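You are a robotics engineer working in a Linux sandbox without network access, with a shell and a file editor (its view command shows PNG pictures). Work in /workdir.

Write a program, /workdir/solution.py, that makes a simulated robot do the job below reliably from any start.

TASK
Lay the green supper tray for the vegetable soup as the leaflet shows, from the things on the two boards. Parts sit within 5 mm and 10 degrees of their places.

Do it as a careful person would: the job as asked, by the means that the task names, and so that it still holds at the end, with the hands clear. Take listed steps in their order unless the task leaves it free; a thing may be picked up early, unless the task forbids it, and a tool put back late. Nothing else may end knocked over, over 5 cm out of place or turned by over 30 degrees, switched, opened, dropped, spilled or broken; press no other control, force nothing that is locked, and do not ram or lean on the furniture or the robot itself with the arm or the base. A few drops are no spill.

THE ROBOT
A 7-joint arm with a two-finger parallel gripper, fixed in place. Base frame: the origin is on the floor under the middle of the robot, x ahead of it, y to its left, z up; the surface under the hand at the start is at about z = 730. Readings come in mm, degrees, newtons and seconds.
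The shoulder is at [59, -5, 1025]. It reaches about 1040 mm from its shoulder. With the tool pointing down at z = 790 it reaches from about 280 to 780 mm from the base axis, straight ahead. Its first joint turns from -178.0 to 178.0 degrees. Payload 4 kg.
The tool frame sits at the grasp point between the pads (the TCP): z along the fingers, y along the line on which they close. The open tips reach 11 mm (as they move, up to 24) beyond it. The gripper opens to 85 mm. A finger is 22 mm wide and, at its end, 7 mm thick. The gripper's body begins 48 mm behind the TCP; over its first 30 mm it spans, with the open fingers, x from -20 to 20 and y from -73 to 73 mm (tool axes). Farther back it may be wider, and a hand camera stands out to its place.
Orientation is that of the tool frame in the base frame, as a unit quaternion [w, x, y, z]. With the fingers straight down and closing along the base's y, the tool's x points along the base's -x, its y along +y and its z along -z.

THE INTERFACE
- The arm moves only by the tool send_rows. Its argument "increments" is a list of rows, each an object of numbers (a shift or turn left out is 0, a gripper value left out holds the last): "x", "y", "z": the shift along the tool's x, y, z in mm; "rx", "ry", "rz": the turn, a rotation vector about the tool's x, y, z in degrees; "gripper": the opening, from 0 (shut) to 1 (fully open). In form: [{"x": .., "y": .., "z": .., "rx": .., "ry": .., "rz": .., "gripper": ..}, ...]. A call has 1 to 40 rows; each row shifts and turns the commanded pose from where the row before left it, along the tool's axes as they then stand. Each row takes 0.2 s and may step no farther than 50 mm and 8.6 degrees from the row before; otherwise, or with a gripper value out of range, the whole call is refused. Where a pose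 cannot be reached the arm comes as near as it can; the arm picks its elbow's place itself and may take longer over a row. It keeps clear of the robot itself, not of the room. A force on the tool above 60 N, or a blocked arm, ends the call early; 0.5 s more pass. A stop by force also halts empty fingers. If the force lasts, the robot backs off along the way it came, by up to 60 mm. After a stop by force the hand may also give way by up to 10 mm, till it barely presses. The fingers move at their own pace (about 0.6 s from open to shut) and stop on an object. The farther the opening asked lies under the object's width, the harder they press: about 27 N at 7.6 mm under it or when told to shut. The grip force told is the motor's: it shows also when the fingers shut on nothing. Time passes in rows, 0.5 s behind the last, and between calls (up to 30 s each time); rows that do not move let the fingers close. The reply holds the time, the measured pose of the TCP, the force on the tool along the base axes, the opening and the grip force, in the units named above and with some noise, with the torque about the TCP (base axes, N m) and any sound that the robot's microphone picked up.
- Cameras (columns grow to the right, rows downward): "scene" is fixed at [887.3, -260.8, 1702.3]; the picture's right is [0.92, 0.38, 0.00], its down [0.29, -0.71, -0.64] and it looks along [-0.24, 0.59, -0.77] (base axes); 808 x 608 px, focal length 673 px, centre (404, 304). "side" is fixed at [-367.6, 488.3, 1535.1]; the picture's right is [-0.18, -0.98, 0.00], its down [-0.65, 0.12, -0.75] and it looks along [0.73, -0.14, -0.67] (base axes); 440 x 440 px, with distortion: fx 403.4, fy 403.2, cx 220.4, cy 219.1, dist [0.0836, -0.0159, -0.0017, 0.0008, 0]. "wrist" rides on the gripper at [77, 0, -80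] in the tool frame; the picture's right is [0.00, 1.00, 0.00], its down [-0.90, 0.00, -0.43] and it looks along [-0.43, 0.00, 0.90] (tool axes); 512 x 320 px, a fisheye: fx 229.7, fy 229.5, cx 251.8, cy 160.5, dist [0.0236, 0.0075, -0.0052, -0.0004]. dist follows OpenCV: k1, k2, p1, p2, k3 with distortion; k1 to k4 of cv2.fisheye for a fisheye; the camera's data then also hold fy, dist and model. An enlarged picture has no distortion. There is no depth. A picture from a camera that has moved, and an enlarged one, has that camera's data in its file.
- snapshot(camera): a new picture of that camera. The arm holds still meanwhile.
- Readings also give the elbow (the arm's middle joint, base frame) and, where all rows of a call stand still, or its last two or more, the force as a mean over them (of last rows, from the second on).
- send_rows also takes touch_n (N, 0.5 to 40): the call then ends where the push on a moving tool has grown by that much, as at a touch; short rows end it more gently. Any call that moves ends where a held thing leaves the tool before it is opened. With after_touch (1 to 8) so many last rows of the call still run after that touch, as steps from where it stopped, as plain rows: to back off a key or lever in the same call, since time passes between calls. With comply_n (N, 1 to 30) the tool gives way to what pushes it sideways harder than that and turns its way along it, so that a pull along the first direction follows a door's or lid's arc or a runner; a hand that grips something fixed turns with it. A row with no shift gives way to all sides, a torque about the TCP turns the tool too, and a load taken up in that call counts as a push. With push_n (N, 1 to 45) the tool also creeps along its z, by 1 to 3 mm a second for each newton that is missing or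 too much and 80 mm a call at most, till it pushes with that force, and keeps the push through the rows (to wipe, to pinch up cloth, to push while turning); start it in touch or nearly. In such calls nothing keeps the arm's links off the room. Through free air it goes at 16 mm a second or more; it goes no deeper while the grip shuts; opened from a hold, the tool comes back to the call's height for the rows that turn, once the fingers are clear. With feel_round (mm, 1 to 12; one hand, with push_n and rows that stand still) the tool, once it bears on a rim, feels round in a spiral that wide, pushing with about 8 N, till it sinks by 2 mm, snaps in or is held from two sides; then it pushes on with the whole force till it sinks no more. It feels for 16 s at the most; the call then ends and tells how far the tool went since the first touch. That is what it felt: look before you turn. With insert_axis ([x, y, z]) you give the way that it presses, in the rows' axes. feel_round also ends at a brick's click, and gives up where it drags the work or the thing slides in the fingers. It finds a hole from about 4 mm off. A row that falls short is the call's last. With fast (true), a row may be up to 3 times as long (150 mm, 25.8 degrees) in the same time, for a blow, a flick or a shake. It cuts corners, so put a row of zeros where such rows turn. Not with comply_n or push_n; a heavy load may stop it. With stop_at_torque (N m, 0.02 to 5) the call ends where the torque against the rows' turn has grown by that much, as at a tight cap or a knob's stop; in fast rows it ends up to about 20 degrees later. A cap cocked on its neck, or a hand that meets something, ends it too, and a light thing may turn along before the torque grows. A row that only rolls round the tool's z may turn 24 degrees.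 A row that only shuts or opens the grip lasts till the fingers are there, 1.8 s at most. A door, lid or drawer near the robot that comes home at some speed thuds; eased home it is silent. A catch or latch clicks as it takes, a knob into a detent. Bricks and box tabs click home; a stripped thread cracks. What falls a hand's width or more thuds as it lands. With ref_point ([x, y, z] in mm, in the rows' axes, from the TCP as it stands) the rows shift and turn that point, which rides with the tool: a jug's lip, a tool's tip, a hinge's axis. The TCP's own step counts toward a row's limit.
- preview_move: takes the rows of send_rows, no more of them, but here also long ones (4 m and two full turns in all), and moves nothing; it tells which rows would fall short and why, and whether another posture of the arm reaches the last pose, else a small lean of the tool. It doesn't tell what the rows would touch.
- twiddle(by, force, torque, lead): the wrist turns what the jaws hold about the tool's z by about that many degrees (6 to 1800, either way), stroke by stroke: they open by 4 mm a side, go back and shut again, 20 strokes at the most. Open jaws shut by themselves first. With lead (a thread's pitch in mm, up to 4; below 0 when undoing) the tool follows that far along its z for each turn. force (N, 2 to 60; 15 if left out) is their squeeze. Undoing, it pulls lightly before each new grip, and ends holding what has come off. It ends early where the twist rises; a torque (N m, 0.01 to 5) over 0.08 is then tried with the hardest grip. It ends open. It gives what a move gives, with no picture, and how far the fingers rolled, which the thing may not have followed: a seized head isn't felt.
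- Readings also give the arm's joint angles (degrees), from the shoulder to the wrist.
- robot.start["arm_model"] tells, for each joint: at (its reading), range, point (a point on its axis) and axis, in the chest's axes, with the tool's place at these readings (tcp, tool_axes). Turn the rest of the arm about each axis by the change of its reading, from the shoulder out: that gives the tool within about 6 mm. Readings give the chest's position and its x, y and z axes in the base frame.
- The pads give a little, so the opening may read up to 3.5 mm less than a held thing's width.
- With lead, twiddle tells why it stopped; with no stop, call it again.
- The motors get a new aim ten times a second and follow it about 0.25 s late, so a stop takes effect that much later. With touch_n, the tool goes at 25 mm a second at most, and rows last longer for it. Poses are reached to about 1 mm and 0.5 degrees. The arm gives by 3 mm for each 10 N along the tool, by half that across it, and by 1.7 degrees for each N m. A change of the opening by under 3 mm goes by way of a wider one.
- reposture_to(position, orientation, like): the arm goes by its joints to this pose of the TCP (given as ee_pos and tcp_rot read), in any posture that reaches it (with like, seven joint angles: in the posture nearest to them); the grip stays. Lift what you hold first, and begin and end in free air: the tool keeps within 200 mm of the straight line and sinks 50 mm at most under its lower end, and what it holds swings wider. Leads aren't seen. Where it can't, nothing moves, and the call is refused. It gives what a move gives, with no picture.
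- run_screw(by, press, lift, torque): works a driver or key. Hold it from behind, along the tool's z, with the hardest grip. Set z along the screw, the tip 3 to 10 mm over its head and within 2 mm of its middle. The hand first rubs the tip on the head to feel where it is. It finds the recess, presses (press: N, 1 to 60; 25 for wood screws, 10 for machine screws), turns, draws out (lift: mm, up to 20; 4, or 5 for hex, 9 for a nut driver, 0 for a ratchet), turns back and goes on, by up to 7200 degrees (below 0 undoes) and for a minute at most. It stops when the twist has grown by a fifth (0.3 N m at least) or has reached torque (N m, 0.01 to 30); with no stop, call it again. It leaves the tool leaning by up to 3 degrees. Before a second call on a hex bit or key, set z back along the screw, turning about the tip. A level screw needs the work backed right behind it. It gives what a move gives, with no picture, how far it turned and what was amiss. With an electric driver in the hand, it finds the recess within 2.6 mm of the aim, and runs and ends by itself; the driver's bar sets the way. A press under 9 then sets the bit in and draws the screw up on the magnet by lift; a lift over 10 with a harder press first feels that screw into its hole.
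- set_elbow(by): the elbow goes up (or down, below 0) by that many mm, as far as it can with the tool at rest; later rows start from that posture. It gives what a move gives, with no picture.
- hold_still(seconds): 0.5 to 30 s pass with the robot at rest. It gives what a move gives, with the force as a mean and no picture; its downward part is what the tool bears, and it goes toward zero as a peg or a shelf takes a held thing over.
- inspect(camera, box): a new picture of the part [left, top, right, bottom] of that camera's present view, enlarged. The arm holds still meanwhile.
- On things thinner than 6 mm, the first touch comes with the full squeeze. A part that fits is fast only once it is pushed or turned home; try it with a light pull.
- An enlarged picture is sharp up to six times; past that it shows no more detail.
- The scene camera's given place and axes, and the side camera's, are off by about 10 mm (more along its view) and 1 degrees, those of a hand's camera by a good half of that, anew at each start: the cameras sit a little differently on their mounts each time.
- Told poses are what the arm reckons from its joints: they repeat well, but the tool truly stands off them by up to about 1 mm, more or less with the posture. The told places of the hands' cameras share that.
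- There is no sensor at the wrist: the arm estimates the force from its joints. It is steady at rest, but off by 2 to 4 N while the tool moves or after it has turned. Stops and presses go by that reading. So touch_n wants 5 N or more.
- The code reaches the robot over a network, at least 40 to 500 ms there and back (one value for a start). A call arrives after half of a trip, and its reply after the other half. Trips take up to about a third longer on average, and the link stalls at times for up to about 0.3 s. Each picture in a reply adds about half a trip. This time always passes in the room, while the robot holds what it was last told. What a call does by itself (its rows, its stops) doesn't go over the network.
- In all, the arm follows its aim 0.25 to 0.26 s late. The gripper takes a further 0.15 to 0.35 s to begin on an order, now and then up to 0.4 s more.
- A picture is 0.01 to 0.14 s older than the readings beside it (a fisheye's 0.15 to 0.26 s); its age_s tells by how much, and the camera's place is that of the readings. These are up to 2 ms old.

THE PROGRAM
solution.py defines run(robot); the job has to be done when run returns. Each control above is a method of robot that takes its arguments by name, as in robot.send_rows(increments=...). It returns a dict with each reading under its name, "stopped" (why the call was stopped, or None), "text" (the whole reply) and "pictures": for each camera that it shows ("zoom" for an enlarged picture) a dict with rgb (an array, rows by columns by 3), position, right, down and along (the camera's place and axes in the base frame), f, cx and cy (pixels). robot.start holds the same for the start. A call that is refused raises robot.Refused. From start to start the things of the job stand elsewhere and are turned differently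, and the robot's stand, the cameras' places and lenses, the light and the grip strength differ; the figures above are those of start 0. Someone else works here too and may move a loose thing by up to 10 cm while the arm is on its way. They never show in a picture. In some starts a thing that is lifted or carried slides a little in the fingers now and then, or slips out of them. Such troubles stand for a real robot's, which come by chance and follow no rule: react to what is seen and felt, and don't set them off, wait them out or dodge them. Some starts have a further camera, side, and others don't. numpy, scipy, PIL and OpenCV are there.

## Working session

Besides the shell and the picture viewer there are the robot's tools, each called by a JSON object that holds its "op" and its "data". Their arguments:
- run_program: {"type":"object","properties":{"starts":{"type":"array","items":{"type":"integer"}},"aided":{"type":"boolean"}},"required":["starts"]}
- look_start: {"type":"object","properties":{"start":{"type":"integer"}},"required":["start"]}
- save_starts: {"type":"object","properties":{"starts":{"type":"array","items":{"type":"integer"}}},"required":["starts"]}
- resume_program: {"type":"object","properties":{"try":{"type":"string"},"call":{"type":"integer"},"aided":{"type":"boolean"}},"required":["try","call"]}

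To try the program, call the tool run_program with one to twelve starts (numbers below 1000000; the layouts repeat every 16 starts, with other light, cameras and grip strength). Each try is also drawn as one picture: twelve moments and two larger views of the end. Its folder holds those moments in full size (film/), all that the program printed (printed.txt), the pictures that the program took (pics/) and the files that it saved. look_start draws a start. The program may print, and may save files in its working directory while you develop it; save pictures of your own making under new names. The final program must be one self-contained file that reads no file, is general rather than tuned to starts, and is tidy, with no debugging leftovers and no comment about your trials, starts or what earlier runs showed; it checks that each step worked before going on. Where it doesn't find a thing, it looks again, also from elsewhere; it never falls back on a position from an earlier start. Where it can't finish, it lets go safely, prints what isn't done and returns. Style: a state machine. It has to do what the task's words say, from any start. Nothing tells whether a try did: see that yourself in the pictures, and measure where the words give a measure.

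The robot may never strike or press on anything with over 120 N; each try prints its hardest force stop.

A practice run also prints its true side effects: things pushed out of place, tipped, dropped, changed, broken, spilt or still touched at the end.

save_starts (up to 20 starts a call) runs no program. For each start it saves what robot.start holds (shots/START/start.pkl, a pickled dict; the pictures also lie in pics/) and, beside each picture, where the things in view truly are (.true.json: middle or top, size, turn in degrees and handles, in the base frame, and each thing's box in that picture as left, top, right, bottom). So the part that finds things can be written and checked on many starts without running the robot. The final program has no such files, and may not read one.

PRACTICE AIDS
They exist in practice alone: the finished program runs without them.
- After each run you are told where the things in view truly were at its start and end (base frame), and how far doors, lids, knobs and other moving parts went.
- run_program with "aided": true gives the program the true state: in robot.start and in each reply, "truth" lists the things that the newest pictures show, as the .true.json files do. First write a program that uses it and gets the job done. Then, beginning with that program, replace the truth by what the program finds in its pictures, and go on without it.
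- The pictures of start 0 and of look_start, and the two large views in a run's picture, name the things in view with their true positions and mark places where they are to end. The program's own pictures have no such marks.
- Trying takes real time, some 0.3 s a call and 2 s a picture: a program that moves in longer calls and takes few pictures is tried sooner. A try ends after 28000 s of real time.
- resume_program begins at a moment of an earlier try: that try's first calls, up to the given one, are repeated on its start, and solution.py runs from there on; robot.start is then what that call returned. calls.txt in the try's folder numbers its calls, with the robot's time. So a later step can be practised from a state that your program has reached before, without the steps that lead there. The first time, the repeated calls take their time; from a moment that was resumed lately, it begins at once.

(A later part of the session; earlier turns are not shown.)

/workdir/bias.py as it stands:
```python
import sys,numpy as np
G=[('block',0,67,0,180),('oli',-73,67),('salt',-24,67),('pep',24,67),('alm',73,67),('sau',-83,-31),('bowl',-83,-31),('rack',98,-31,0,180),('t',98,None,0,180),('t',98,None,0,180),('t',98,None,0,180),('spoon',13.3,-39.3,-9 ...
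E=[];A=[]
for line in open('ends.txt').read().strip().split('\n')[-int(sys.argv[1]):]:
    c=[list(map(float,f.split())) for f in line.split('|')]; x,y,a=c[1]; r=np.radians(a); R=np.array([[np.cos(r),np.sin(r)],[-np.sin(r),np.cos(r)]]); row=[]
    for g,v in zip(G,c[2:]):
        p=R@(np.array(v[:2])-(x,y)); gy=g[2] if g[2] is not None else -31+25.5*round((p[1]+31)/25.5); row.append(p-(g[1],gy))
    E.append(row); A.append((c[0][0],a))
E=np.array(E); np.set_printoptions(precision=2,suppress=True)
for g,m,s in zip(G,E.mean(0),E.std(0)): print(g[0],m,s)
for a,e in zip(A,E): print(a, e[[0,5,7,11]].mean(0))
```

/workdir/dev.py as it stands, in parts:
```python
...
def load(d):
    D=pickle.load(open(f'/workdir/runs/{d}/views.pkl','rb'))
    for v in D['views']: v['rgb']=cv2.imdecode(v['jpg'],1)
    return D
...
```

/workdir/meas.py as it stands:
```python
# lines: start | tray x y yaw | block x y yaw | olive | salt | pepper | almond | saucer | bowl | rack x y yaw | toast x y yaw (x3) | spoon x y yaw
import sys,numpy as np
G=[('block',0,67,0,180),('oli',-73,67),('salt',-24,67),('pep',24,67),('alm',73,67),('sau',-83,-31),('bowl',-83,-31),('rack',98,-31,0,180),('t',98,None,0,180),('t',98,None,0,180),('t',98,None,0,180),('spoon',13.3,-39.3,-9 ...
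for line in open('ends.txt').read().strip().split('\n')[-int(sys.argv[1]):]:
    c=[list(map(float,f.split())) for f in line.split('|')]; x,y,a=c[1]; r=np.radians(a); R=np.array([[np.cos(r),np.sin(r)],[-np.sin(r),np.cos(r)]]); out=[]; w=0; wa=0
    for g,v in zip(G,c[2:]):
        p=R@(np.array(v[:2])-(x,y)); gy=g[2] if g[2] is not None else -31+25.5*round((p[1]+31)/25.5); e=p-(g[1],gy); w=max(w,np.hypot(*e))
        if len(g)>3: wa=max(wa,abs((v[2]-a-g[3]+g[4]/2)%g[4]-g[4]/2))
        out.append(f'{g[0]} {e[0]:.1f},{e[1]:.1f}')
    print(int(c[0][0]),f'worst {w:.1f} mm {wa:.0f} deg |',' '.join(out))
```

{"op": "run_program", "data": {"starts": [61,62,63,64,65,66,67,68,69,70,71,72], "aided": false}}

```text
start 61: the program ran to its end; ended at 565 s after 414 calls; force stops 0; side effects: none; picture: runs/030_start61/film.png
truly, at the start (base frame, mm): green supper tray middle [518.0, -101.0, 738.0], turned -90.0 degrees; cruet block middle [612.0, -395.0, 752.0], turned -90.0 degrees; olive oil cruet middle [546.0, -325.0, 797.0], turned 50.0 degrees; salt pot middle [516.0, -603.0, 761.0], turned 164.0 degrees; pepper pot middle [457.0, -301.0, 769.0], turned 152.0 degrees; almond oil cruet middle [455.0, -410.0, 797.0], turned -9.0 degrees; yellow saucer middle [616.0, 373.0, 747.0], turned -172.0 degrees; yellow bowl middle [678.0, 170.0, 762.0], turned -76.0 degrees; toast rack middle [547.0, 226.0, 754.0], turned -2.0 degrees; toast half middle [457.0, -498.0, 768.0], turned -90.0 degrees; toast half middle [493.0, -498.0, 768.0], turned -90.0 degrees; toast half middle [529.0, -498.0, 768.0], turned -90.0 degrees; yellow spoon middle [483.0, 287.0, 750.0], turned -92.0 degrees; beech board middle [542.0, -420.0, 742.0], turned -90.0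 degrees
truly, at the end (base frame, mm): green supper tray middle [518.0, -101.0, 738.0], turned -90.0 degrees; cruet block middle [586.0, -101.0, 747.0], turned -90.0 degrees; olive oil cruet middle [586.0, -27.0, 798.0], turned 81.0 degrees; salt pot middle [586.0, -77.0, 770.0], turned -166.0 degrees; pepper pot middle [586.0, -125.0, 770.0], turned 172.0 degrees; almond oil cruet middle [585.0, -175.0, 798.0], turned 22.0 degrees; yellow saucer middle [487.0, -17.0, 744.0], turned 180.0 degrees; yellow bowl middle [488.0, -18.0, 765.0], turned -135.0 degrees; toast rack middle [487.0, -200.0, 749.0], turned -90.0 degrees; toast half middle [461.0, -199.0, 769.0], turned -90.0 degrees; toast half middle [512.0, -199.0, 769.0], turned -90.0 degrees; toast half middle [486.0, -199.0, 769.0], turned -90.0 degrees; yellow spoon middle [481.0, -114.0, 745.0], turned 180.0 degrees; bread slice middle [811.0, -143.0, 769.0]; bread plate middle [795.0, -135.0, 749.0], turned -90.0 degrees; bread slice middle [818.0, -103.0, 760.0]
The tray is laid.

start 62: the program ran to its end; ended at 707 s after 460 calls; force stops 0; side effects: none; picture: runs/030_start62/film.png
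truly, at the start (base frame, mm): green supper tray middle [513.0, 172.0, 738.0], turned -44.0 degrees; cruet block middle [828.0, -31.0, 752.0], turned 115.0 degrees; olive oil cruet middle [715.0, -67.0, 797.0], turned 115.0 degrees; salt pot middle [605.0, -55.0, 769.0], turned 109.0 degrees; pepper pot middle [766.0, -252.0, 760.0], turned 55.0 degrees; almond oil cruet middle [634.0, -116.0, 788.0], turned -105.0 degrees; yellow saucer middle [300.0, 543.0, 748.0], turned 180.0 degrees; yellow bowl middle [361.0, 374.0, 766.0], turned -47.0 degrees; toast rack middle [294.0, 291.0, 754.0], turned -132.0 degrees; toast half middle [746.0, -170.0, 768.0], turned -45.0 degrees; toast half middle [772.0, -145.0, 768.0], turned -45.0 degrees; toast half middle [797.0, -119.0, 768.0], turned -45.0 degrees; yellow spoon middle [191.0, 394.0, 750.0], turned -47.0 degrees; beech board middle [751.0, -55.0, 742.0], turned -45.0 degrees
truly, at the end (base frame, mm): green supper tray middle [513.0, 172.0, 738.0], turned -44.0 degrees; cruet block middle [560.0, 222.0, 747.0], turned 136.0 degrees; olive oil cruet middle [507.0, 273.0, 798.0], turned 145.0 degrees; salt pot middle [543.0, 239.0, 770.0], turned 139.0 degrees; pepper pot middle [577.0, 205.0, 770.0], turned 125.0 degrees; almond oil cruet middle [612.0, 171.0, 798.0], turned -75.0 degrees; yellow saucer middle [432.0, 207.0, 744.0], turned 170.0 degrees; yellow bowl middle [433.0, 208.0, 765.0], turned -77.0 degrees; toast rack middle [561.0, 81.0, 749.0], turned 136.0 degrees; toast half middle [561.0, 81.0, 769.0], turned -44.0 degrees; toast half middle [578.0, 99.0, 769.0], turned -44.0 degrees; toast half middle [544.0, 62.0, 769.0], turned -44.0 degrees; yellow spoon middle [496.0, 137.0, 745.0],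 turned -134.0 degrees; bread slice middle [746.0, 332.0, 769.0]; bread plate middle [728.0, 326.0, 749.0], turned -45.0 degrees; bread slice middle [722.0, 364.0, 760.0]
The tray is laid.

start 63: the program ran to its end; ended at 573 s after 415 calls; force stops 0; side effects: none; picture: runs/030_start63/film.png
truly, at the start (base frame, mm): green supper tray middle [373.0, 350.0, 738.0], turned -45.0 degrees; cruet block middle [641.0, 154.0, 752.0], turned -45.0 degrees; olive oil cruet middle [533.0, 144.0, 797.0], turned -160.0 degrees; salt pot middle [661.0, 289.0, 760.0], turned 113.0 degrees; pepper pot middle [498.0, 53.0, 769.0], turned 164.0 degrees; almond oil cruet middle [708.0, -74.0, 788.0], turned 122.0 degrees; yellow saucer middle [127.0, 678.0, 749.0], turned -48.0 degrees; yellow bowl middle [264.0, 591.0, 766.0], turned -117.0 degrees; toast rack middle [146.0, 498.0, 754.0], turned 42.0 degrees; toast half middle [605.0, -29.0, 768.0], turned -45.0 degrees; toast half middle [630.0, -3.0, 768.0], turned -45.0 degrees; toast half middle [655.0, 22.0, 768.0], turned -45.0 degrees; yellow spoon middle [57.0, 594.0, 750.0], turned -48.0 degrees; beech board middle [147.0, 599.0, 734.0], turned -48.0 degrees
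truly, at the end (base frame, mm): green supper tray middle [373.0, 350.0, 738.0], turned -45.0 degrees; cruet block middle [421.0, 398.0, 747.0], turned -45.0 degrees; olive oil cruet middle [369.0, 449.0, 798.0], turned -117.0 degrees; salt pot middle [404.0, 415.0, 770.0], turned 157.0 degrees; pepper pot middle [438.0, 381.0, 770.0], turned -153.0 degrees; almond oil cruet middle [472.0, 347.0, 798.0], turned 165.0 degrees; yellow saucer middle [293.0, 386.0, 744.0], turned -35.0 degrees; yellow bowl middle [293.0, 386.0, 765.0], turned -133.0 degrees; toast rack middle [421.0, 259.0, 749.0], turned -44.0 degrees; toast half middle [437.0, 277.0, 769.0], turned -44.0 degrees; toast half middle [421.0, 259.0, 769.0], turned -45.0 degrees; toast half middle [403.0, 240.0, 769.0], turned -44.0 degrees; yellow spoon middle [357.0, 314.0, 745.0], turned -135.0 degrees; soup spoon middle [496.0, 557.0, 768.0], turned -48.0 degrees; bread slice middle [604.0, 473.0, 769.0]; bread plate middle [587.0, 467.0, 749.0], turned -45.0 degrees
The tray is laid.

start 64: the program ran to its end; ended at 501 s after 413 calls; force stops 0; side effects: none; picture: runs/030_start64/film.png
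truly, at the start (base frame, mm): green supper tray middle [461.0, 402.0, 738.0], turned -43.0 degrees; cruet block middle [712.0, 224.0, 752.0], turned -45.0 degrees; olive oil cruet middle [672.0, 162.0, 797.0], turned 30.0 degrees; salt pot middle [735.0, 386.0, 760.0], turned -116.0 degrees; pepper pot middle [597.0, 55.0, 760.0], turned 72.0 degrees; almond oil cruet middle [551.0, 191.0, 797.0], turned -171.0 degrees; yellow saucer middle [192.0, 694.0, 749.0], turned -48.0 degrees; yellow bowl middle [312.0, 612.0, 766.0], turned -43.0 degrees; toast rack middle [211.0, 513.0, 754.0], turned 42.0 degrees; toast half middle [675.0, 42.0, 768.0], turned -45.0 degrees; toast half middle [701.0, 67.0, 768.0], turned -45.0 degrees; toast half middle [726.0, 93.0, 768.0], turned -45.0 degrees; yellow spoon middle [122.0, 610.0, 750.0], turned -48.0 degrees; beech board middle [211.0, 615.0, 734.0], turned -48.0 degrees; soup spoon middle [567.0, 628.0, 768.0], turned -48.0 degrees; soup bowl middle [547.0, 646.0, 758.0], turned -45.0 degrees
truly, at the end (base frame, mm): green supper tray middle [461.0, 402.0, 738.0], turned -43.0 degrees; cruet block middle [508.0, 452.0, 747.0], turned -43.0 degrees; olive oil cruet middle [456.0, 503.0, 798.0], turned 71.0 degrees; salt pot middle [491.0, 468.0, 770.0], turned -75.0 degrees; pepper pot middle [526.0, 435.0, 770.0], turned 113.0 degrees; almond oil cruet middle [561.0, 401.0, 798.0], turned -150.0 degrees; yellow saucer middle [377.0, 438.0, 744.0], turned -88.0 degrees; yellow bowl middle [377.0, 437.0, 765.0], turned -62.0 degrees; toast rack middle [511.0, 312.0, 749.0], turned -43.0 degrees; toast half middle [526.0, 332.0, 769.0], turned -43.0 degrees; toast half middle [492.0, 295.0, 769.0], turned -43.0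 degrees; toast half middle [510.0, 311.0, 769.0], turned -43.0 degrees; yellow spoon middle [445.0, 366.0, 745.0], turned -134.0 degrees; bread slice middle [675.0, 544.0, 769.0]; bread plate middle [657.0, 538.0, 749.0], turned -45.0 degrees; soup spoon middle [567.0, 628.0, 768.0], turned -48.0 degrees
The tray is laid.

start 65: the program ran to its end; ended at 564 s after 456 calls; force stops 0; side effects: none; picture: runs/030_start65/film.png
truly, at the start (base frame, mm): green supper tray middle [469.0, -71.0, 738.0], turned -91.0 degrees; cruet block middle [568.0, -379.0, 752.0], turned -88.0 degrees; olive oil cruet middle [692.0, -252.0, 788.0], turned 132.0 degrees; salt pot middle [671.0, -417.0, 760.0], turned -116.0 degrees; pepper pot middle [393.0, -309.0, 769.0], turned 60.0 degrees; almond oil cruet middle [494.0, -384.0, 797.0], turned 59.0 degrees; yellow saucer middle [576.0, 406.0, 749.0], turned 4.0 degrees; yellow bowl middle [639.0, 248.0, 757.0], turned -177.0 degrees; toast rack middle [461.0, 217.0, 754.0], turned -153.0 degrees; toast half middle [416.0, -486.0, 768.0], turned -88.0 degrees; toast half middle [452.0, -485.0, 768.0], turned -88.0 degrees; toast half middle [488.0, -484.0, 768.0], turned -88.0 degrees; yellow spoon middle [406.0, 359.0, 750.0], turned -87.0 degrees; beech board middle [479.0, 307.0, 734.0], turned -87.0 degrees; soup spoon middle [745.0, 42.0, 768.0], turned -93.0 degrees; soup bowl middle [744.0, 69.0, 758.0], turned -90.0 degrees
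truly, at the end (base frame, mm): green supper tray middle [469.0, -71.0, 738.0], turned -91.0 degrees; cruet block middle [537.0, -72.0, 747.0], turned -91.0 degrees; olive oil cruet middle [539.0, 0.0, 798.0], turned 160.0 degrees; salt pot middle [537.0, -49.0, 770.0], turned -59.0 degrees; pepper pot middle [537.0, -96.0, 770.0], turned 87.0 degrees; almond oil cruet middle [537.0, -145.0, 798.0], turned 87.0 degrees; yellow saucer middle [440.0, 11.0, 744.0], turned 1.0 degrees; yellow bowl middle [440.0, 11.0, 765.0], turned 152.0 degrees; toast rack middle [437.0, -169.0, 749.0], turned -90.0 degrees; toast half middle [438.0, -169.0, 769.0], turned -90.0 degrees; toast half middle [412.0, -168.0, 769.0], turned -92.0 degrees; toast half middle [463.0, -168.0, 769.0], turned -91.0 degrees; yellow spoon middle [432.0, -84.0, 745.0], turned 179.0 degrees; bread slice middle [761.0, -93.0, 769.0]; bread plate middle [745.0, -85.0, 749.0], turned -90.0 degrees; bread slice middle [768.0, -53.0, 760.0]
The tray is laid.

start 66: the program ran to its end; ended at 529 s after 414 calls; force stops 0; side effects: none; picture: runs/030_start66/film.png
truly, at the start (base frame, mm): green supper tray middle [547.0, -86.0, 738.0], turned -84.0 degrees; cruet block middle [657.0, -430.0, 751.0], turned -162.0 degrees; olive oil cruet middle [478.0, -390.0, 797.0], turned 35.0 degrees; salt pot middle [740.0, -302.0, 760.0], turned 69.0 degrees; pepper pot middle [682.0, -313.0, 760.0], turned -8.0 degrees; almond oil cruet middle [473.0, -606.0, 788.0], turned 129.0 degrees; yellow saucer middle [600.0, 382.0, 749.0], turned -3.0 degrees; yellow bowl middle [630.0, 210.0, 766.0], turned 128.0 degrees; toast rack middle [482.0, 174.0, 754.0], turned -169.0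 degrees; toast half middle [457.0, -498.0, 768.0], turned -90.0 degrees; toast half middle [493.0, -498.0, 768.0], turned -90.0 degrees; toast half middle [529.0, -498.0, 768.0], turned -90.0 degrees; yellow spoon middle [468.0, 318.0, 750.0], turned -76.0 degrees; beech board middle [542.0, -420.0, 742.0], turned -90.0 degrees; bread slice middle [811.0, -143.0, 769.0]; bread plate middle [795.0, -135.0, 749.0], turned -90.0 degrees
truly, at the end (base frame, mm): green supper tray middle [547.0, -86.0, 738.0], turned -84.0 degrees; cruet block middle [616.0, -79.0, 747.0], turned -84.0 degrees; olive oil cruet middle [609.0, -6.0, 798.0], turned 81.0 degrees; salt pot middle [614.0, -56.0, 770.0], turned 134.0 degrees; pepper pot middle [618.0, -102.0, 770.0], turned 8.0 degrees; almond oil cruet middle [623.0, -152.0, 798.0], turned -176.0 degrees; yellow saucer middle [509.0, -6.0, 744.0], turned 13.0 degrees; yellow bowl middle [509.0, -6.0, 765.0], turned 94.0 degrees; toast rack middle [525.0, -186.0, 749.0], turned 96.0 degrees; toast half middle [525.0, -186.0, 769.0], turned -85.0 degrees; toast half middle [550.0, -183.0, 769.0], turned -84.0 degrees; toast half middle [499.0, -188.0, 769.0], turned -84.0 degrees; yellow spoon middle [512.0, -103.0, 745.0], turned -174.0 degrees; bread slice middle [811.0, -143.0, 769.0]; bread plate middle [795.0, -135.0, 749.0], turned -90.0 degrees; soup spoon middle [795.0, -8.0, 768.0], turned -93.0 degrees
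The tray is laid.

start 67: the program ran to its end; ended at 669 s after 483 calls; force stops 0; side effects: none; picture: runs/030_start67/film.png
truly, at the start (base frame, mm): green supper tray middle [453.0, 407.0, 738.0], turned -43.0 degrees; cruet block middle [712.0, 224.0, 752.0], turned -45.0 degrees; olive oil cruet middle [561.0, 139.0, 797.0], turned -157.0 degrees; salt pot middle [582.0, 60.0, 760.0], turned -179.0 degrees; pepper pot middle [612.0, 216.0, 769.0], turned -75.0 degrees; almond oil cruet middle [757.0, 441.0, 788.0], turned 148.0 degrees; yellow saucer middle [192.0, 725.0, 749.0], turned -159.0 degrees; yellow bowl middle [397.0, 689.0, 757.0], turned -46.0 degrees; toast rack middle [195.0, 517.0, 754.0], turned -22.0 degrees; toast half middle [675.0, 42.0, 768.0], turned -45.0 degrees; toast half middle [701.0, 67.0, 768.0], turned -45.0 degrees; toast half middle [726.0, 93.0, 768.0], turned -45.0 degrees; yellow spoon middle [130.0, 620.0, 750.0], turned -46.0 degrees
truly, at the end (base frame, mm): green supper tray middle [453.0, 407.0, 738.0], turned -43.0 degrees; cruet block middle [499.0, 458.0, 747.0], turned -43.0 degrees; olive oil cruet middle [445.0, 508.0, 798.0], turned -124.0 degrees; salt pot middle [481.0, 473.0, 770.0], turned -135.0 degrees; pepper pot middle [518.0, 441.0, 770.0], turned -52.0 degrees; almond oil cruet middle [552.0, 409.0, 798.0], turned -175.0 degrees; yellow saucer middle [372.0, 440.0, 744.0], turned -155.0 degrees; yellow bowl middle [371.0, 440.0, 765.0], turned -80.0 degrees; toast rack middle [504.0, 318.0, 749.0], turned -43.0 degrees; toast half middle [520.0, 337.0, 769.0], turned -43.0 degrees; toast half middle [504.0, 318.0, 769.0], turned -44.0 degrees; toast half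 middle [486.0, 299.0, 769.0], turned -44.0 degrees; yellow spoon middle [437.0, 371.0, 745.0], turned -133.0 degrees; bread slice middle [675.0, 543.0, 769.0]; bread plate middle [657.0, 538.0, 749.0], turned -45.0 degrees; soup spoon middle [567.0, 627.0, 768.0], turned -48.0 degrees
The tray is laid.

start 68: the program ran to its end; ended at 505 s after 423 calls; force stops 0; side effects: none; picture: runs/030_start68/film.png
truly, at the start (base frame, mm): green supper tray middle [447.0, 320.0, 738.0], turned -45.0 degrees; cruet block middle [712.0, 154.0, 752.0], turned -45.0 degrees; olive oil cruet middle [839.0, 253.0, 788.0], turned 84.0 degrees; salt pot middle [566.0, 166.0, 769.0], turned -110.0 degrees; pepper pot middle [612.0, -31.0, 760.0], turned -92.0 degrees; almond oil cruet middle [585.0, 53.0, 797.0], turned -107.0 degrees; yellow saucer middle [217.0, 687.0, 749.0], turned -23.0 degrees; yellow bowl middle [302.0, 530.0, 766.0], turned -44.0 degrees; toast rack middle [227.0, 452.0, 754.0], turned 46.0 degrees; toast half middle [675.0, -29.0, 768.0], turned -45.0 degrees; toast half middle [701.0, -3.0, 768.0], turned -45.0 degrees; toast half middle [726.0, 22.0, 768.0], turned -45.0 degrees; yellow spoon middle [131.0, 541.0, 750.0], turned -44.0 degrees; beech board middle [220.0, 553.0, 734.0], turned -44.0 degrees
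truly, at the end (base frame, mm): green supper tray middle [447.0, 320.0, 738.0], turned -45.0 degrees; cruet block middle [495.0, 368.0, 747.0], turned -45.0 degrees; olive oil cruet middle [443.0, 420.0, 798.0], turned 152.0 degrees; salt pot middle [478.0, 385.0, 770.0], turned -90.0 degrees; pepper pot middle [511.0, 352.0, 770.0], turned -52.0 degrees; almond oil cruet middle [546.0, 317.0, 798.0], turned -77.0 degrees; yellow saucer middle [366.0, 357.0, 744.0], turned -42.0 degrees; yellow bowl middle [366.0, 357.0, 765.0], turned -63.0 degrees; toast rack middle [494.0, 229.0, 749.0], turned -45.0 degrees; toast half middle [512.0, 247.0, 769.0], turned -45.0 degrees; toast half middle [494.0, 229.0, 769.0], turned -45.0 degrees; toast half middle [475.0, 211.0, 769.0], turned -45.0 degrees; yellow spoon middle [429.0, 285.0, 745.0], turned -135.0 degrees; bread slice middle [675.0, 473.0, 769.0]; bread plate middle [657.0, 468.0, 749.0], turned -45.0 degrees; soup spoon middle [567.0, 557.0, 768.0], turned -48.0 degrees
The tray is laid.

start 69: the program ran to its end; ended at 590 s after 424 calls; force stops 0; side effects: none; picture: runs/030_start69/film.png
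truly, at the start (base frame, mm): green supper tray middle [363.0, 311.0, 738.0], turned -43.0 degrees; cruet block middle [622.0, 141.0, 752.0], turned -46.0 degrees; olive oil cruet middle [674.0, 339.0, 788.0], turned -43.0 degrees; salt pot middle [719.0, 281.0, 760.0], turned 149.0 degrees; pepper pot middle [739.0, 213.0, 760.0], turned 164.0 degrees; almond oil cruet middle [498.0, 162.0, 797.0], turned 122.0 degrees; yellow saucer middle [146.0, 684.0, 749.0], turned 120.0 degrees; yellow bowl middle [258.0, 574.0, 766.0], turned -66.0 degrees; toast rack middle [144.0, 476.0, 754.0], turned 45.0 degrees; toast half middle [583.0, -41.0, 768.0], turned -46.0 degrees; toast half middle [609.0, -15.0, 768.0], turned -46.0 degrees; toast half middle [634.0, 10.0, 768.0], turned -46.0 degrees; yellow spoon middle [50.0, 567.0, 750.0], turned -45.0 degrees; beech board middle [589.0, 75.0, 742.0], turned -46.0 degrees; bread slice middle [604.0, 473.0, 769.0]; bread slice middle [636.0, 457.0, 759.0]
truly, at the end (base frame, mm): green supper tray middle [363.0, 311.0, 738.0], turned -43.0 degrees; cruet block middle [411.0, 361.0, 747.0], turned -43.0 degrees; olive oil cruet middle [357.0, 411.0, 798.0], turned 11.0 degrees; salt pot middle [393.0, 378.0, 770.0], turned -155.0 degrees; pepper pot middle [428.0, 346.0, 770.0], turned -141.0 degrees; almond oil cruet middle [464.0, 312.0, 798.0], turned 137.0 degrees; yellow saucer middle [283.0, 344.0, 744.0], turned 144.0 degrees; yellow bowl middle [283.0, 345.0, 765.0], turned -80.0 degrees; toast rack middle [413.0, 221.0, 749.0], turned -43.0 degrees; toast half middle [395.0, 201.0, 769.0], turned -43.0 degrees; toast half middle [413.0, 220.0, 769.0], turned -43.0 degrees; toast half middle [429.0, 240.0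, 769.0], turned -43.0 degrees; yellow spoon middle [348.0, 275.0, 745.0], turned -133.0 degrees; bread plate middle [587.0, 467.0, 749.0], turned -45.0 degrees; bread slice middle [604.0, 473.0, 769.0]; soup spoon middle [496.0, 557.0, 768.0], turned -48.0 degrees
The tray is laid.

start 70: the program ran to its end; ended at 494 s after 421 calls; force stops 0; side effects: none; picture: runs/030_start70/film.png
truly, at the start (base frame, mm): green supper tray middle [482.0, 279.0, 738.0], turned -43.0 degrees; cruet block middle [745.0, 122.0, 752.0], turned -45.0 degrees; olive oil cruet middle [793.0, 302.0, 788.0], turned 5.0 degrees; salt pot middle [634.0, 65.0, 769.0], turned 15.0 degrees; pepper pot middle [611.0, -20.0, 760.0], turned -15.0 degrees; almond oil cruet middle [839.0, -86.0, 788.0], turned 46.0 degrees; yellow saucer middle [206.0, 658.0, 749.0], turned -32.0 degrees; yellow bowl middle [405.0, 603.0, 757.0], turned -165.0 degrees; toast rack middle [219.0, 418.0, 754.0], turned 136.0 degrees; toast half middle [708.0, -60.0, 768.0], turned -45.0 degrees; toast half middle [734.0, -35.0, 768.0], turned -45.0 degrees; toast half middle [759.0, -10.0, 768.0], turned -45.0 degrees; yellow spoon middle [150.0, 515.0, 750.0], turned -52.0 degrees; beech board middle [240.0, 513.0, 734.0], turned -52.0 degrees
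truly, at the end (base frame, mm): green supper tray middle [482.0, 279.0, 738.0], turned -43.0 degrees; cruet block middle [529.0, 329.0, 747.0], turned -43.0 degrees; olive oil cruet middle [476.0, 378.0, 798.0], turned 47.0 degrees; salt pot middle [512.0, 345.0, 770.0], turned 47.0 degrees; pepper pot middle [547.0, 312.0, 770.0], turned 17.0 degrees; almond oil cruet middle [583.0, 278.0, 798.0], turned 68.0 degrees; yellow saucer middle [402.0, 314.0, 744.0], turned -18.0 degrees; yellow bowl middle [403.0, 314.0, 765.0], turned 147.0 degrees; toast rack middle [532.0, 189.0, 749.0], turned 136.0 degrees; toast half middle [549.0, 208.0, 769.0], turned -43.0 degrees; toast half middle [515.0, 171.0, 769.0], turned -44.0 degrees; toast half middle [531.0, 188.0, 769.0], turned -44.0 degrees; yellow spoon middle [466.0, 243.0, 745.0], turned -133.0 degrees; bread slice middle [710.0, 438.0, 769.0]; bread plate middle [693.0, 432.0, 749.0], turned -45.0 degrees; bread slice middle [686.0, 470.0, 760.0]
The tray is laid.

start 71: the program ran to its end; ended at 585 s after 514 calls; force stops 0; side effects: none; picture: runs/030_start71/film.png
truly, at the start (base frame, mm): green supper tray middle [512.0, 234.0, 738.0], turned -45.0 degrees; cruet block middle [850.0, 93.0, 750.0], turned 148.0 degrees; olive oil cruet middle [701.0, 48.0, 797.0], turned 92.0 degrees; salt pot middle [621.0, -46.0, 761.0], turned 82.0 degrees; pepper pot middle [810.0, 252.0, 760.0], turned -122.0 degrees; almond oil cruet middle [643.0, 26.0, 797.0], turned -133.0 degrees; yellow saucer middle [194.0, 643.0, 746.0], turned 124.0 degrees; yellow bowl middle [370.0, 487.0, 766.0], turned -34.0 degrees; toast rack middle [310.0, 398.0, 754.0], turned 56.0 degrees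; toast half middle [746.0, -99.0, 768.0], turned -45.0 degrees; toast half middle [771.0, -74.0, 768.0], turned -45.0 degrees; toast half middle [797.0, -48.0, 768.0], turned -45.0 degrees; yellow spoon middle [200.0, 469.0, 750.0], turned -34.0 degrees; beech board middle [751.0, 16.0, 742.0], turned -45.0 degrees
truly, at the end (base frame, mm): green supper tray middle [512.0, 234.0, 738.0], turned -45.0 degrees; cruet block middle [560.0, 283.0, 747.0], turned 135.0 degrees; olive oil cruet middle [507.0, 335.0, 798.0], turned 131.0 degrees; salt pot middle [543.0, 300.0, 770.0], turned 122.0 degrees; pepper pot middle [577.0, 265.0, 770.0], turned -70.0 degrees; almond oil cruet middle [611.0, 231.0, 798.0], turned -111.0 degrees; yellow saucer middle [431.0, 272.0, 744.0], turned 123.0 degrees; yellow bowl middle [431.0, 272.0, 765.0], turned -63.0 degrees; toast rack middle [559.0, 144.0, 749.0], turned 135.0 degrees; toast half middle [558.0, 145.0, 769.0], turned -45.0 degrees; toast half middle [576.0, 162.0, 769.0], turned -45.0 degrees; toast half middle [541.0, 126.0, 769.0], turned -45.0 degrees; yellow spoon middle [495.0, 199.0, 745.0], turned -134.0 degrees; soup spoon middle [638.0, 486.0, 768.0], turned -48.0 degrees; bread slice middle [746.0, 402.0, 769.0]; bread plate middle [728.0, 397.0, 749.0], turned -45.0 degrees
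The tray is laid.

start 72: the program ran to its end; ended at 612 s after 458 calls; force stops 0; side effects: none; picture: runs/030_start72/film.png
truly, at the start (base frame, mm): green supper tray middle [420.0, 305.0, 738.0], turned -45.0 degrees; cruet block middle [731.0, 205.0, 743.0], turned -27.0 degrees; olive oil cruet middle [540.0, 17.0, 797.0], turned -2.0 degrees; salt pot middle [626.0, 156.0, 769.0], turned 83.0 degrees; pepper pot middle [605.0, -94.0, 760.0], turned -19.0 degrees; almond oil cruet middle [624.0, 66.0, 797.0], turned -90.0 degrees; yellow saucer middle [155.0, 627.0, 749.0], turned 153.0 degrees; yellow bowl middle [243.0, 501.0, 766.0], turned -42.0 degrees; toast rack middle [178.0, 379.0, 754.0], turned -12.0 degrees; toast half middle [640.0, -64.0, 768.0], turned -45.0 degrees; toast half middle [665.0, -39.0, 768.0], turned -45.0 degrees; toast half middle [691.0, -13.0, 768.0], turned -45.0 degrees; yellow spoon middle [72.0, 507.0, 750.0], turned -42.0 degrees; beech board middle [160.0, 521.0, 734.0], turned -42.0 degrees
truly, at the end (base frame, mm): green supper tray middle [420.0, 305.0, 738.0], turned -45.0 degrees; cruet block middle [466.0, 354.0, 747.0], turned -45.0 degrees; olive oil cruet middle [414.0, 405.0, 798.0], turned 47.0 degrees; salt pot middle [449.0, 371.0, 770.0], turned 115.0 degrees; pepper pot middle [483.0, 336.0, 770.0], turned 35.0 degrees; almond oil cruet middle [517.0, 301.0, 798.0], turned -61.0 degrees; yellow saucer middle [341.0, 341.0, 744.0], turned 113.0 degrees; yellow bowl middle [341.0, 341.0, 765.0], turned -62.0 degrees; toast rack middle [468.0, 214.0, 749.0], turned -45.0 degrees; toast half middle [484.0, 232.0, 769.0], turned -45.0 degrees; toast half middle [449.0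, 195.0, 769.0], turned -44.0 degrees; toast half middle [468.0, 213.0, 769.0], turned -45.0 degrees; yellow spoon middle [403.0, 270.0, 746.0], turned -135.0 degrees; bread slice middle [640.0, 437.0, 769.0]; bread plate middle [622.0, 432.0, 749.0], turned -45.0 degrees; soup spoon middle [532.0, 521.0, 768.0], turned -48.0 degrees
The toast rack has slipped out of the fingers.
The tray is laid.
```

```bash
cd /workdir && md5sum solution.py final_a.py && tail -2 ends.txt && grep -c . ends.txt && if ! grep -q '^61|' ends.txt; then cat >> ends.txt <<'EOF'
61|518 -101 -90|586 -101 -90|586 -27|586 -77|586 -125|585 -175|487 -17|488 -18|487 -200 -90|461 -199 -90|512 -199 -90|486 -199 -90|481 -114 180
62|513 172 -44|560 222 136|507 273|543 239|577 205|612 171|432 207|433 208|561 81 136|561 81 -44|578 99 -44|544 62 -44|496 137 -134
63|373 350 -45|421 398 -45|369 449|404 415|438 381|472 347|293 386|293 386|421 259 -44|437 277 -44|421 259 -45|403 240 -44|357 314 -135
64|461 402 -43|508 452 -43|456 503|491 468|526 435|561 401|377 438|377 437|511 312 -43|526 332 -43|492 295 -43|510 311 -43|445 366 -134
65|469 -71 -91|537 -72 -91|539 0|537 -49|537 -96|537 -145|440 11|440 11|437 -169 -90|438 -169 -90|412 -168 -92|463 -168 -91|432 -84 179
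66|547 -86 -84|616 -79 -84|609 -6|614 -56|618 -102|623 -152|509 -6|509 -6|525 -186 96|525 -186 -85|550 -183 -84|499 -188 -84|512 -103 -174
67|453 407 -43|499 458 -43|445 508|481 473|518 441|552 409|372 440|371 440|504 318 -43|520 337 -43|504 318 -44|486 299 -44|437 371 -133
68|447 320 -45|495 368 -45|443 420|478 385|511 352|546 317|366 357|366 357|494 229 -45|512 247 -45|494 229 -45|475 211 -45|429 285 -135
69|363 311 -43|411 361 -43|357 411|393 378|428 346|464 312|283 344|283 345|413 221 -43|395 201 -43|413 220 -43|429 240 -43|348 275 -133
70|482 279 -43|529 329 -43|476 378|512 345|547 312|583 278|402 314|403 314|532 189 136|549 208 -43|515 171 -44|531 188 -44|466 243 -133
71|512 234 -45|560 283 135|507 335|543 300|577 265|611 231|431 272|431 272|559 144 135|558 145 -45|576 162 -45|541 126 -45|495 199 -134
72|420 305 -45|466 354 -45|414 405|449 371|483 336|517 301|341 341|341 341|468 214 -45|484 232 -45|449 195 -44|468 213 -45|403 270 -135
EOF
fi; python meas.py 12; python bias.py 28; ls runs/030_start72; head -5 runs/030_start72/calls.txt | cut -c1-200
```

```text
adf01fd722841c7d3184e9b4e6a0d1ca  solution.py
adf01fd722841c7d3184e9b4e6a0d1ca  final_a.py
50|547 -86 -84|615 -79 -84|609 -6|613 -55|617 -104|623 -153|509 -4|510 -4|527 -186 95|501 -188 -84|526 -186 -85|552 -183 -84|512 -101 -174
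60|474 269 -48|525 315 -48|476 369|508 333|541 296|574 260|396 310|396 310|518 176 -48|499 159 -47|536 192 -48|518 176 -47|456 234 -138
16
61 worst 2.3 mm 0 deg | block 0.0,1.0 oli -1.0,1.0 salt 0.0,1.0 pep 0.0,1.0 alm 1.0,0.0 sau -1.0,0.0 bowl 0.0,1.0 rack 1.0,-0.0 t 0.0,-0.5 t 0.0,-0.5 t 0.0,-1.0 spoon -0.3,2.3
62 worst 2.6 mm 0 deg | block -0.9,1.6 oli -1.5,1.5 salt -1.0,2.0 pep -0.9,1.2 alm -1.1,1.1 sau 0.4,-0.1 bowl 0.4,1.3 rack -0.3,-1.1 t -0.3,-1.1 t -0.5,-1.9 t 0.7,-1.1 spoon -1.2,2.3
63 worst 2.7 mm 1 deg | block 0.0,0.9 oli 0.2,0.2 salt -0.0,0.9 pep 0.0,0.9 alm -0.9,0.9 sau 1.0,-0.1 bowl 1.0,-0.1 rack 0.3,0.6 t -1.1,-0.9 t 0.3,0.6 t 1.0,-0.1 spoon 0.8,2.5
64 worst 3.5 mm 1 deg | block 0.3,1.6 oli 0.5,3.5 salt 0.9,1.7 pep 1.0,1.5 alm 0.8,0.5 sau -3.0,0.0 bowl -2.3,-0.7 rack -0.1,-0.7 t -2.7,-1.4 t -2.4,-0.6 t -0.1,-2.1 spoon -0.4,2.1
65 worst 2.6 mm 1 deg | block -0.2,1.0 oli 0.8,1.8 salt 0.8,0.6 pep -0.2,1.4 alm -0.2,2.3 sau 1.5,0.6 bowl 1.5,0.6 rack 0.5,0.7 t 0.5,1.7 t -0.0,1.2 t -0.9,1.2 spoon 0.3,2.5
66 worst 3.0 mm 1 deg | block 0.3,2.4 oli -0.1,3.0 salt 1.2,2.8 pep -0.7,1.9 alm 0.6,1.7 sau -0.5,1.6 bowl -0.5,1.6 rack -0.8,-1.3 t -0.8,-1.3 t -1.2,-1.7 t -1.6,-1.9 spoon -0.1,2.7
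67 worst 2.8 mm 1 deg | block -1.1,1.7 oli -1.7,1.4 salt -0.5,0.4 pep 0.4,2.2 alm -2.0,2.0 sau 1.3,-0.1 bowl 0.5,-0.8 rack -0.0,0.7 t -1.3,-0.0 t -0.0,0.7 t -0.2,0.0 spoon -0.4,2.1
68 worst 2.2 mm 0 deg | block 0.0,0.9 oli -0.5,0.9 salt -0.0,0.9 pep -1.4,0.9 alm -0.9,0.9 sau -0.4,-0.1 bowl -0.4,-0.1 rack -0.4,-0.1 t -0.4,-0.2 t -0.4,-0.1 t -1.1,-0.8 spoon -1.3,1.8
69 worst 2.9 mm 0 deg | block 1.0,2.3 oli 0.4,2.0 salt 0.2,2.5 pep -0.3,2.9 alm 0.2,2.6 sau 2.0,0.6 bowl 1.3,1.3 rack -0.1,-0.7 t 0.4,-2.1 t 0.6,-1.5 t -1.3,-1.4 spoon 0.3,2.7
70 worst 3.0 mm 1 deg | block 0.3,1.6 oli 1.1,1.3 salt 0.9,1.7 pep 1.0,1.5 alm 1.5,1.2 sau 0.6,2.0 bowl 1.4,2.7 rack -0.1,-0.7 t -0.6,-0.7 t -0.2,0.0 t -0.1,-2.1 spoon -0.4,2.1
71 worst 2.6 mm 1 deg | block -0.7,1.6 oli -2.0,0.9 salt -0.7,1.6 pep 0.0,0.9 alm -0.9,0.9 sau -1.1,0.6 bowl -1.1,0.6 rack -1.1,0.6 t -2.5,0.6 t -1.8,-0.2 t -1.1,0.6 spoon -0.6,2.5
72 worst 2.6 mm 1 deg | block -2.1,0.2 oli -2.0,-0.5 salt -2.2,0.2 pep -1.4,-0.5 alm -1.6,-1.2 sau 1.7,0.6 bowl 1.7,0.6 rack 0.3,0.6 t -1.1,-0.9 t 0.3,-0.8 t 1.0,-0.1 spoon -0.6,2.5
block [-0.18  1.22] [0.83 0.65]
oli [-0.3   1.35] [1.03 0.89]
salt [0.03 1.25] [0.82 0.76]
pep [0.14 1.03] [0.85 0.76]
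alm [0.09 1.13] [1.05 0.95]
sau [-0.05  0.56] [1.26 0.93]
bowl [-0.1   0.75] [1.35 1.14]
rack [-0.21  0.27] [0.6 1.1]
t [-0.84 -0.2 ] [0.85 1.29]
t [-0.74 -0.24] [0.96 1.06]
t [-0.57 -0.29] [0.84 1.17]
spoon [-0.38  2.35] [0.76 0.34]
(51.0, -43.0) [-0.45  0.74]
(45.0, -90.0) [0.18 0.57]
(46.0, -44.0) [-0.13  1.03]
(47.0, -45.0) [-0.18  0.97]
(52.0, -45.0) [-0.   0.8]
(53.0, -43.0) [0.29 1.77]
(54.0, -43.0) [-0.99  0.58]
(55.0, -45.0) [0.35 1.86]
(56.0, -45.0) [0.53 2.74]
(57.0, -50.0) [-0.7   0.62]
(58.0, -89.0) [-0.46  0.96]
(59.0, -45.0) [-0.   1.5]
(48.0, -43.0) [-1.18  0.06]
(49.0, -91.0) [-0.7   1.19]
(50.0, -84.0) [-1.26  1.68]
(60.0, -48.0) [0.37 1.53]
(61.0, -90.0) [-0.07  0.82]
(62.0, -44.0) [-0.49  0.68]
(63.0, -45.0) [0.53 0.97]
(64.0, -43.0) [-0.8   0.75]
(65.0, -91.0) [0.55 1.21]
(66.0, -84.0) [-0.3   1.33]
(67.0, -43.0) [-0.08  1.08]
(68.0, -45.0) [-0.53  0.62]
(69.0, -43.0) [0.8  1.22]
(70.0, -43.0) [0.1  1.25]
(71.0, -45.0) [-0.89  1.33]
(72.0, -45.0) [-0.18  0.97]
calls.txt
film
film.png
pics
printed.txt
solution.py
1 0.2 s inspect
2 0.6 s inspect
3 0.9 s inspect
4 4.2 s send_rows
5 4.4 s inspect
```

View /workdir/runs/030_start72/film.png

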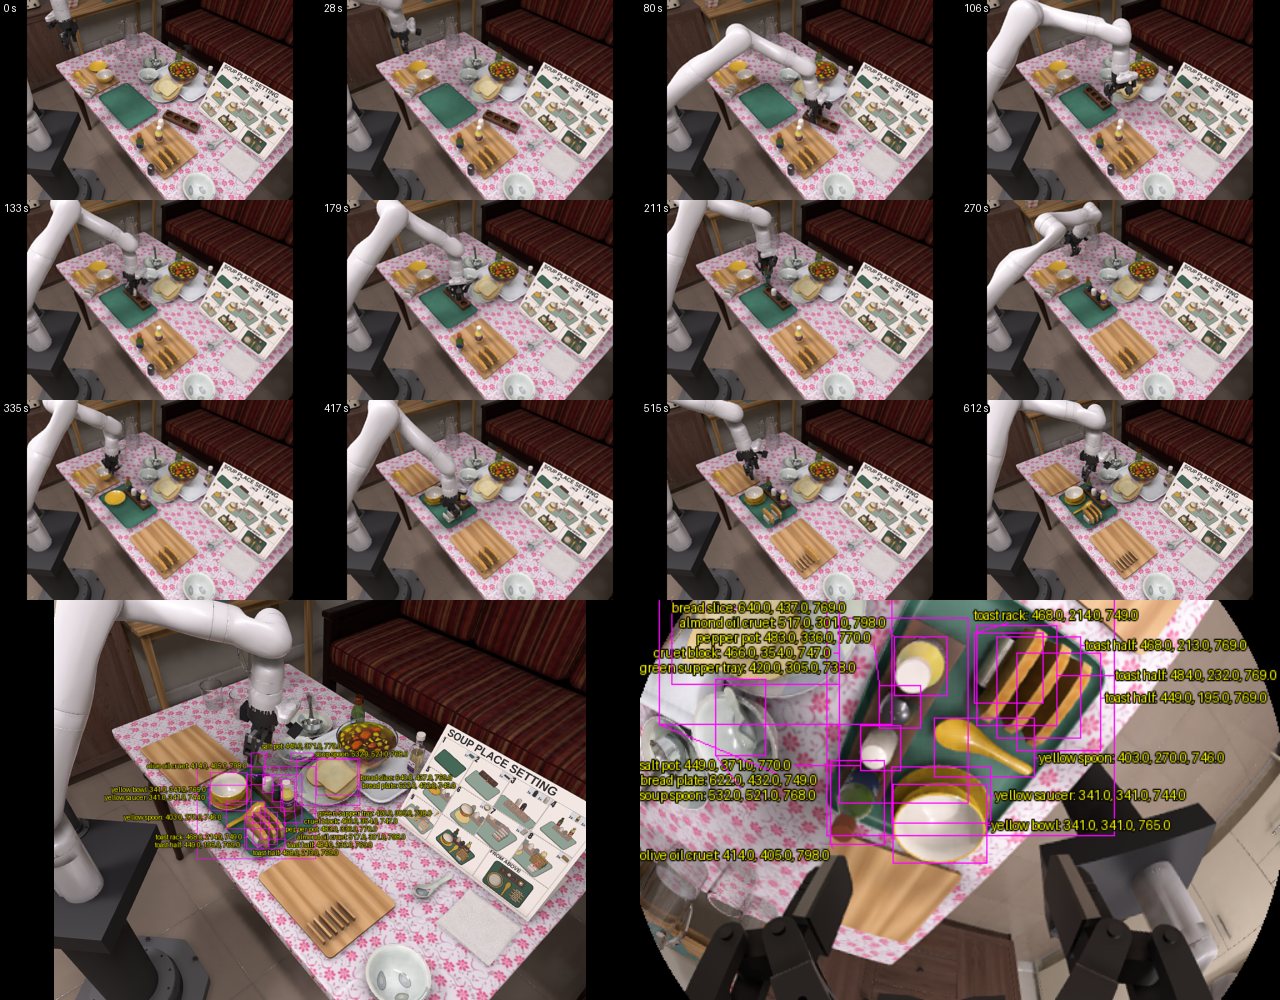

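```bash
cd /workdir && python - <<'EOF'
import json,glob
f=sorted(glob.glob('shots/0/**/*scene*.true.json',recursive=True))[0]
T=json.load(open(f)); T=T if isinstance(T,list) else T.get('things',T)
for t in T:
    if 'spoon' in t['name'] or 'tray' in t['name']: print(t)
EOF
grep -h '=> verify\|=> inspect\|^VERIFY\|^INSPECT' runs/021_start10[14568]/log.txt runs/029_start102/log.txt | grep -A1 'spoon' | grep '=>' | cut -c1-200 | head -20; cat bias2.py; grep -n 'Thing("spoon"' src_bak_0400/e_models.py src_bak_0530/e_models.py src/e_models.py; cat plan.py | head -30
```

```text
{'name': 'green supper tray', 'centre': [461.0, 402.0, 738.0], 'size': [320.0, 215.0, 16.0], 'yaw': -43.0, 'tilt': 0, 'foot_top_z': [730.0, 746.0], 'box': [241, 236, 401, 389]}
{'name': 'yellow spoon', 'centre': [122.0, 610.0, 750.0], 'size': [125.0, 32.0, 38.0], 'yaw': -48.0, 'tilt': 23, 'foot_top_z': [708.0, 792.0], 'handles': [[146.0, 582.0, 742.0]], 'box': [209, 164, 230, 208]}
  => inspect APPROACH cpu 0.6 cost 7.2 lean 0 strain 0.0 at [-393.5  -69.6    9. ] tilt 0 grip [46.   0.   1.2] TRUE err [-0.3 -0.3  2.5] yaw 0.1 tilt 23
  => inspect APPROACH cpu 0.9 cost 7.1 lean 0 strain 0.0 at [-273.7   13.6    9.1] tilt 0 grip [46.   0.   1.2] TRUE err [ 0.1 -0.3  2.6] yaw -0.4 tilt 23
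  => verify CHOOSE cpu 3.6 offset [3.  0.5] [-2.7 -0.8  1. ] TRUE err [-1.2 -0.8  1.7] yaw 0.2 tilt 23
  => inspect APPROACH cpu 1.3 cost 12.6 lean 0 strain 1.0 at [ 22.4 -42.1   2.7] tilt 0 grip [46.   0.   1.2] TRUE err [-1.1 -0.6  1.2] yaw 0.3 tilt 23
  => verify CHOOSE cpu 1.3 offset [2.7 0.6] [-2.6  0.5  0.4] TRUE err [-2.3 -0.8  1.6] yaw 0.1 tilt 23
  => inspect APPROACH cpu 0.7 cost 5.4 lean 0 strain 0.1 at [-391.6  -80.8    9. ] tilt 0 grip [46.   0.   1.2] TRUE err [1.4 0.  2.6] yaw -0.5 tilt 23
  => verify CHOOSE cpu 3.1 offset [2.9 0.4] [-2.7 -0.2  1.1] TRUE err [ 0.3 -0.6  1.9] yaw -0.4 tilt 23
  => inspect APPROACH cpu 1.4 cost 9.1 lean 0 strain 0.7 at [ 11.5 -19.2   2.8] tilt 0 grip [46.   0.   1.2] TRUE err [ 0.3 -0.2  1.4] yaw -0.3 tilt 23
  => verify CHOOSE cpu 0.9 offset [2.5 0.3] [-2.4  0.4  0.5] TRUE err [0.3 0.3 1.7] yaw -0.2 tilt 23
  => inspect APPROACH cpu 0.8 cost 5.2 lean 0 strain 0.1 at [-399.8  -73.5    9.1] tilt 0 grip [46.   0.   1.2] TRUE err [ 0.4 -0.5  2.8] yaw -0.1 tilt 23
  => inspect APPROACH cpu 0.8 cost 4.6 lean 0 strain 0.0 at [-344.6    6.9    8.9] tilt 0 grip [46.   0.   1.2] TRUE err [-1.3 -0.4  2.6] yaw 0.0 tilt 23
  => verify CHOOSE cpu 3.2 offset [2.7 0.7] [-2.3 -0.   1.3] TRUE err [-1.2 -1.5  2.1] yaw 0.1 tilt 23
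  => inspect APPROACH cpu 1.4 cost 8.5 lean 0 strain 0.6 at [  7.9 -37.4   2.8] tilt 0 grip [46.   0.   1.2] TRUE err [-0.7 -1.4  1.5] yaw 0.1 tilt 23
  => verify CHOOSE cpu 1.0 offset [2.4 0.8] [-2.3 -0.1  0.5] TRUE err [-1.4 -1.   1.9] yaw -0.0 tilt 22
  => inspect APPROACH cpu 0.8 cost 8.2 lean 0 strain 0.2 at [-384.4  -69.5    9.1] tilt 0 grip [46.   0.   1.2] TRUE err [ 1.  -0.5  2.7] yaw -0.3 tilt 23
  => verify CHOOSE cpu 4.9 offset [3.  0.6] [-2.6  0.1  1.2] TRUE err [-0.5 -0.3  2. ] yaw 0.1 tilt 23
  => inspect APPROACH cpu 2.1 cost 13.5 lean 0 strain 1.0 at [ 20.3 -46.    2.9] tilt 0 grip [46.   0.   1.2] TRUE err [-0.6 -0.4  1.5] yaw 0.2 tilt 23
  => inspect APPROACH cpu 13.9 cost 14.2 lean 0 strain 1.0 at [ 19.9 -44.2   2.8] tilt 0 grip [46.   0.   1.2] TRUE err [-0.9  0.   1.4] yaw -0.4 tilt 23
  => verify CHOOSE cpu 1.6 offset [2.8 0.2] [-2.5  1.1  0.5] TRUE err [-0.8  0.   2. ] yaw 0.3 tilt 23
  => inspect APPROACH cpu 0.8 cost 4.6 lean 0 strain 0.1 at [-390.3  -73.     9.1] tilt 0 grip [40.   0.   0.8] TRUE err [-1.   0.7  3.2] yaw -0.4 tilt 23
from dv import *
np.set_printoptions(precision=2,suppress=True,linewidth=200)
T={}
for line in open('ends.txt').read().strip().split('\n'):
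    c=[list(map(float,f.split())) for f in line.split('|')]; T[int(c[0][0])]=c[1:]
IDX={'tray':0,'cruet block':1,'saucer':6,'bowl':7,'toast rack':8,'spoon':12}
rows=collections.defaultdict(list); per=[]
for s,c in T.items():
    r=Run(f'0[12][90]_start{s}'); ns=[n for n,R in enumerate(r.R) if R['state']=='review']; V=r.views(*ns); tb=r.table(ns[-1]); Rm=flat(0,0,0,c[0][2])[:3,:3]
    for t in tb.things:
        if t.name not in IDX: continue
        f=tb.fit_resting(t,t.pose,V,LOOSE); e=np.r_[apply(f.pose,t.solid.centre)[:2]-c[IDX[t.name]][:2],0]@Rm; rows[t.name].append(e[:2])
        t.pose=f.pose
        for v in V:
            g=tb.fit(t,f.pose,[v],(1.5,1.5,.01,.01,.01,1)); d=unit(t.centre-v.eye); d=d/-d[2]
            if g.seen>.3: per.append((t.name,v.camera.name,*(d@Rm)[:2],*((apply(g.pose,t.solid.centre)-t.centre)@Rm)[:2]))
for k,v in rows.items(): print(k,np.mean(v,0),np.std(v,0),'minus tray',np.mean(np.array(v)-rows['tray'],0),np.std(np.array(v)-rows['tray'],0))
for k in IDX:
    for cam in ('wrist','scene','side'):
        a=np.array([p[2:] for p in per if p[:2]==(k,cam)])
        if len(a)>3: print(k,cam,len(a),'dir',a[:,:2].mean(0),'shift',a[:,2:].mean(0),'slope',[np.polyfit(a[:,i],a[:,2+i],1).round(2) for i in (0,1)] if cam=='wrist' else '')
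src_bak_0400/e_models.py:172:    spoon = Thing("spoon", spoon_solid(), 360, level_grips(spoon_spots, range(-24, 25, 12), 14, 28, 20, 30),
src_bak_0530/e_models.py:184:    spoon = Thing("spoon", spoon_solid(), 360, level_grips(spoon_spots, range(-24, 25, 12), 14, 28, 20, 30),
src/e_models.py:189:    spoon = Thing("spoon", spoon_solid(), 360, spoon_grips, tray, flat(13.3, -39, TRAY_FLOOR, -90))
import cv2,numpy as np
from scipy.ndimage import map_coordinates
outs=[]
for f,c0 in [('runs/003_start3/pics/001_zoom.png',[(255,113),(640,282),(520,524),(145,345)]),('runs/003_start1/pics/001_zoom.png',[(200,73),(620,340),(445,598),(50,325)])]:
    im=cv2.imread(f); g=im.astype(float).mean(2); c0=np.array(c0,float); lines=[]
    for i in range(4):
        a,b=c0[i],c0[(i+1)%4]; d=(b-a)/np.linalg.norm(b-a); n=np.array([d[1],-d[0]]); P=[]
        for t in np.linspace(.18,.82,60):
            s=np.arange(-12,9,.1); p=a+(b-a)*t+s[:,None]*n
            v=map_coordinates(g,p[:,::-1].T,order=1)
            k=np.argmax(v>(v.max()+v.min())/2); P.append(p[k])
        P=np.array(P,np.float32); vx,vy,x,y=cv2.fitLine(P,cv2.DIST_HUBER,0,.01,.01).ravel(); lines.append(np.cross([x,y,1],[x+vx,y+vy,1]))
    C=np.array([np.cross(lines[i-1],lines[i]) for i in range(4)]); C=C[:,:2]/C[:,2:]
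    m=0.6
    D=np.array([(-160-m,107.5+m),(160+m,107.5+m),(160+m,-107.5-m),(-160-m,-107.5-m)])
    k=4.5; px=np.c_[(D[:,0]+170)*k,(115-D[:,1])*k]
    H=cv2.getPerspectiveTransform(C.astype(np.float32),px.astype(np.float32))
    w=cv2.warpPerspective(im,H,(int(340*k),int(230*k)),flags=cv2.INTER_CUBIC); outs.append(w)
w=(np.mean(outs,0)*1.3).clip(0,255).astype(np.uint8); cv2.imwrite('viz/plan_raw.png',w)
for x in range(-160,161,10):
    cv2.line(w,(int((x+170)*k),0),(int((x+170)*k),12 if x%50 else 1100),(255,255,0),1)
for y in range(-110,111,10):
    cv2.line(w,(0,int((115-y)*k)),(12 if y%50 else 1600,int((115-y)*k)),(255,255,0),1)
cv2.imwrite('viz/plan.png',w)
```

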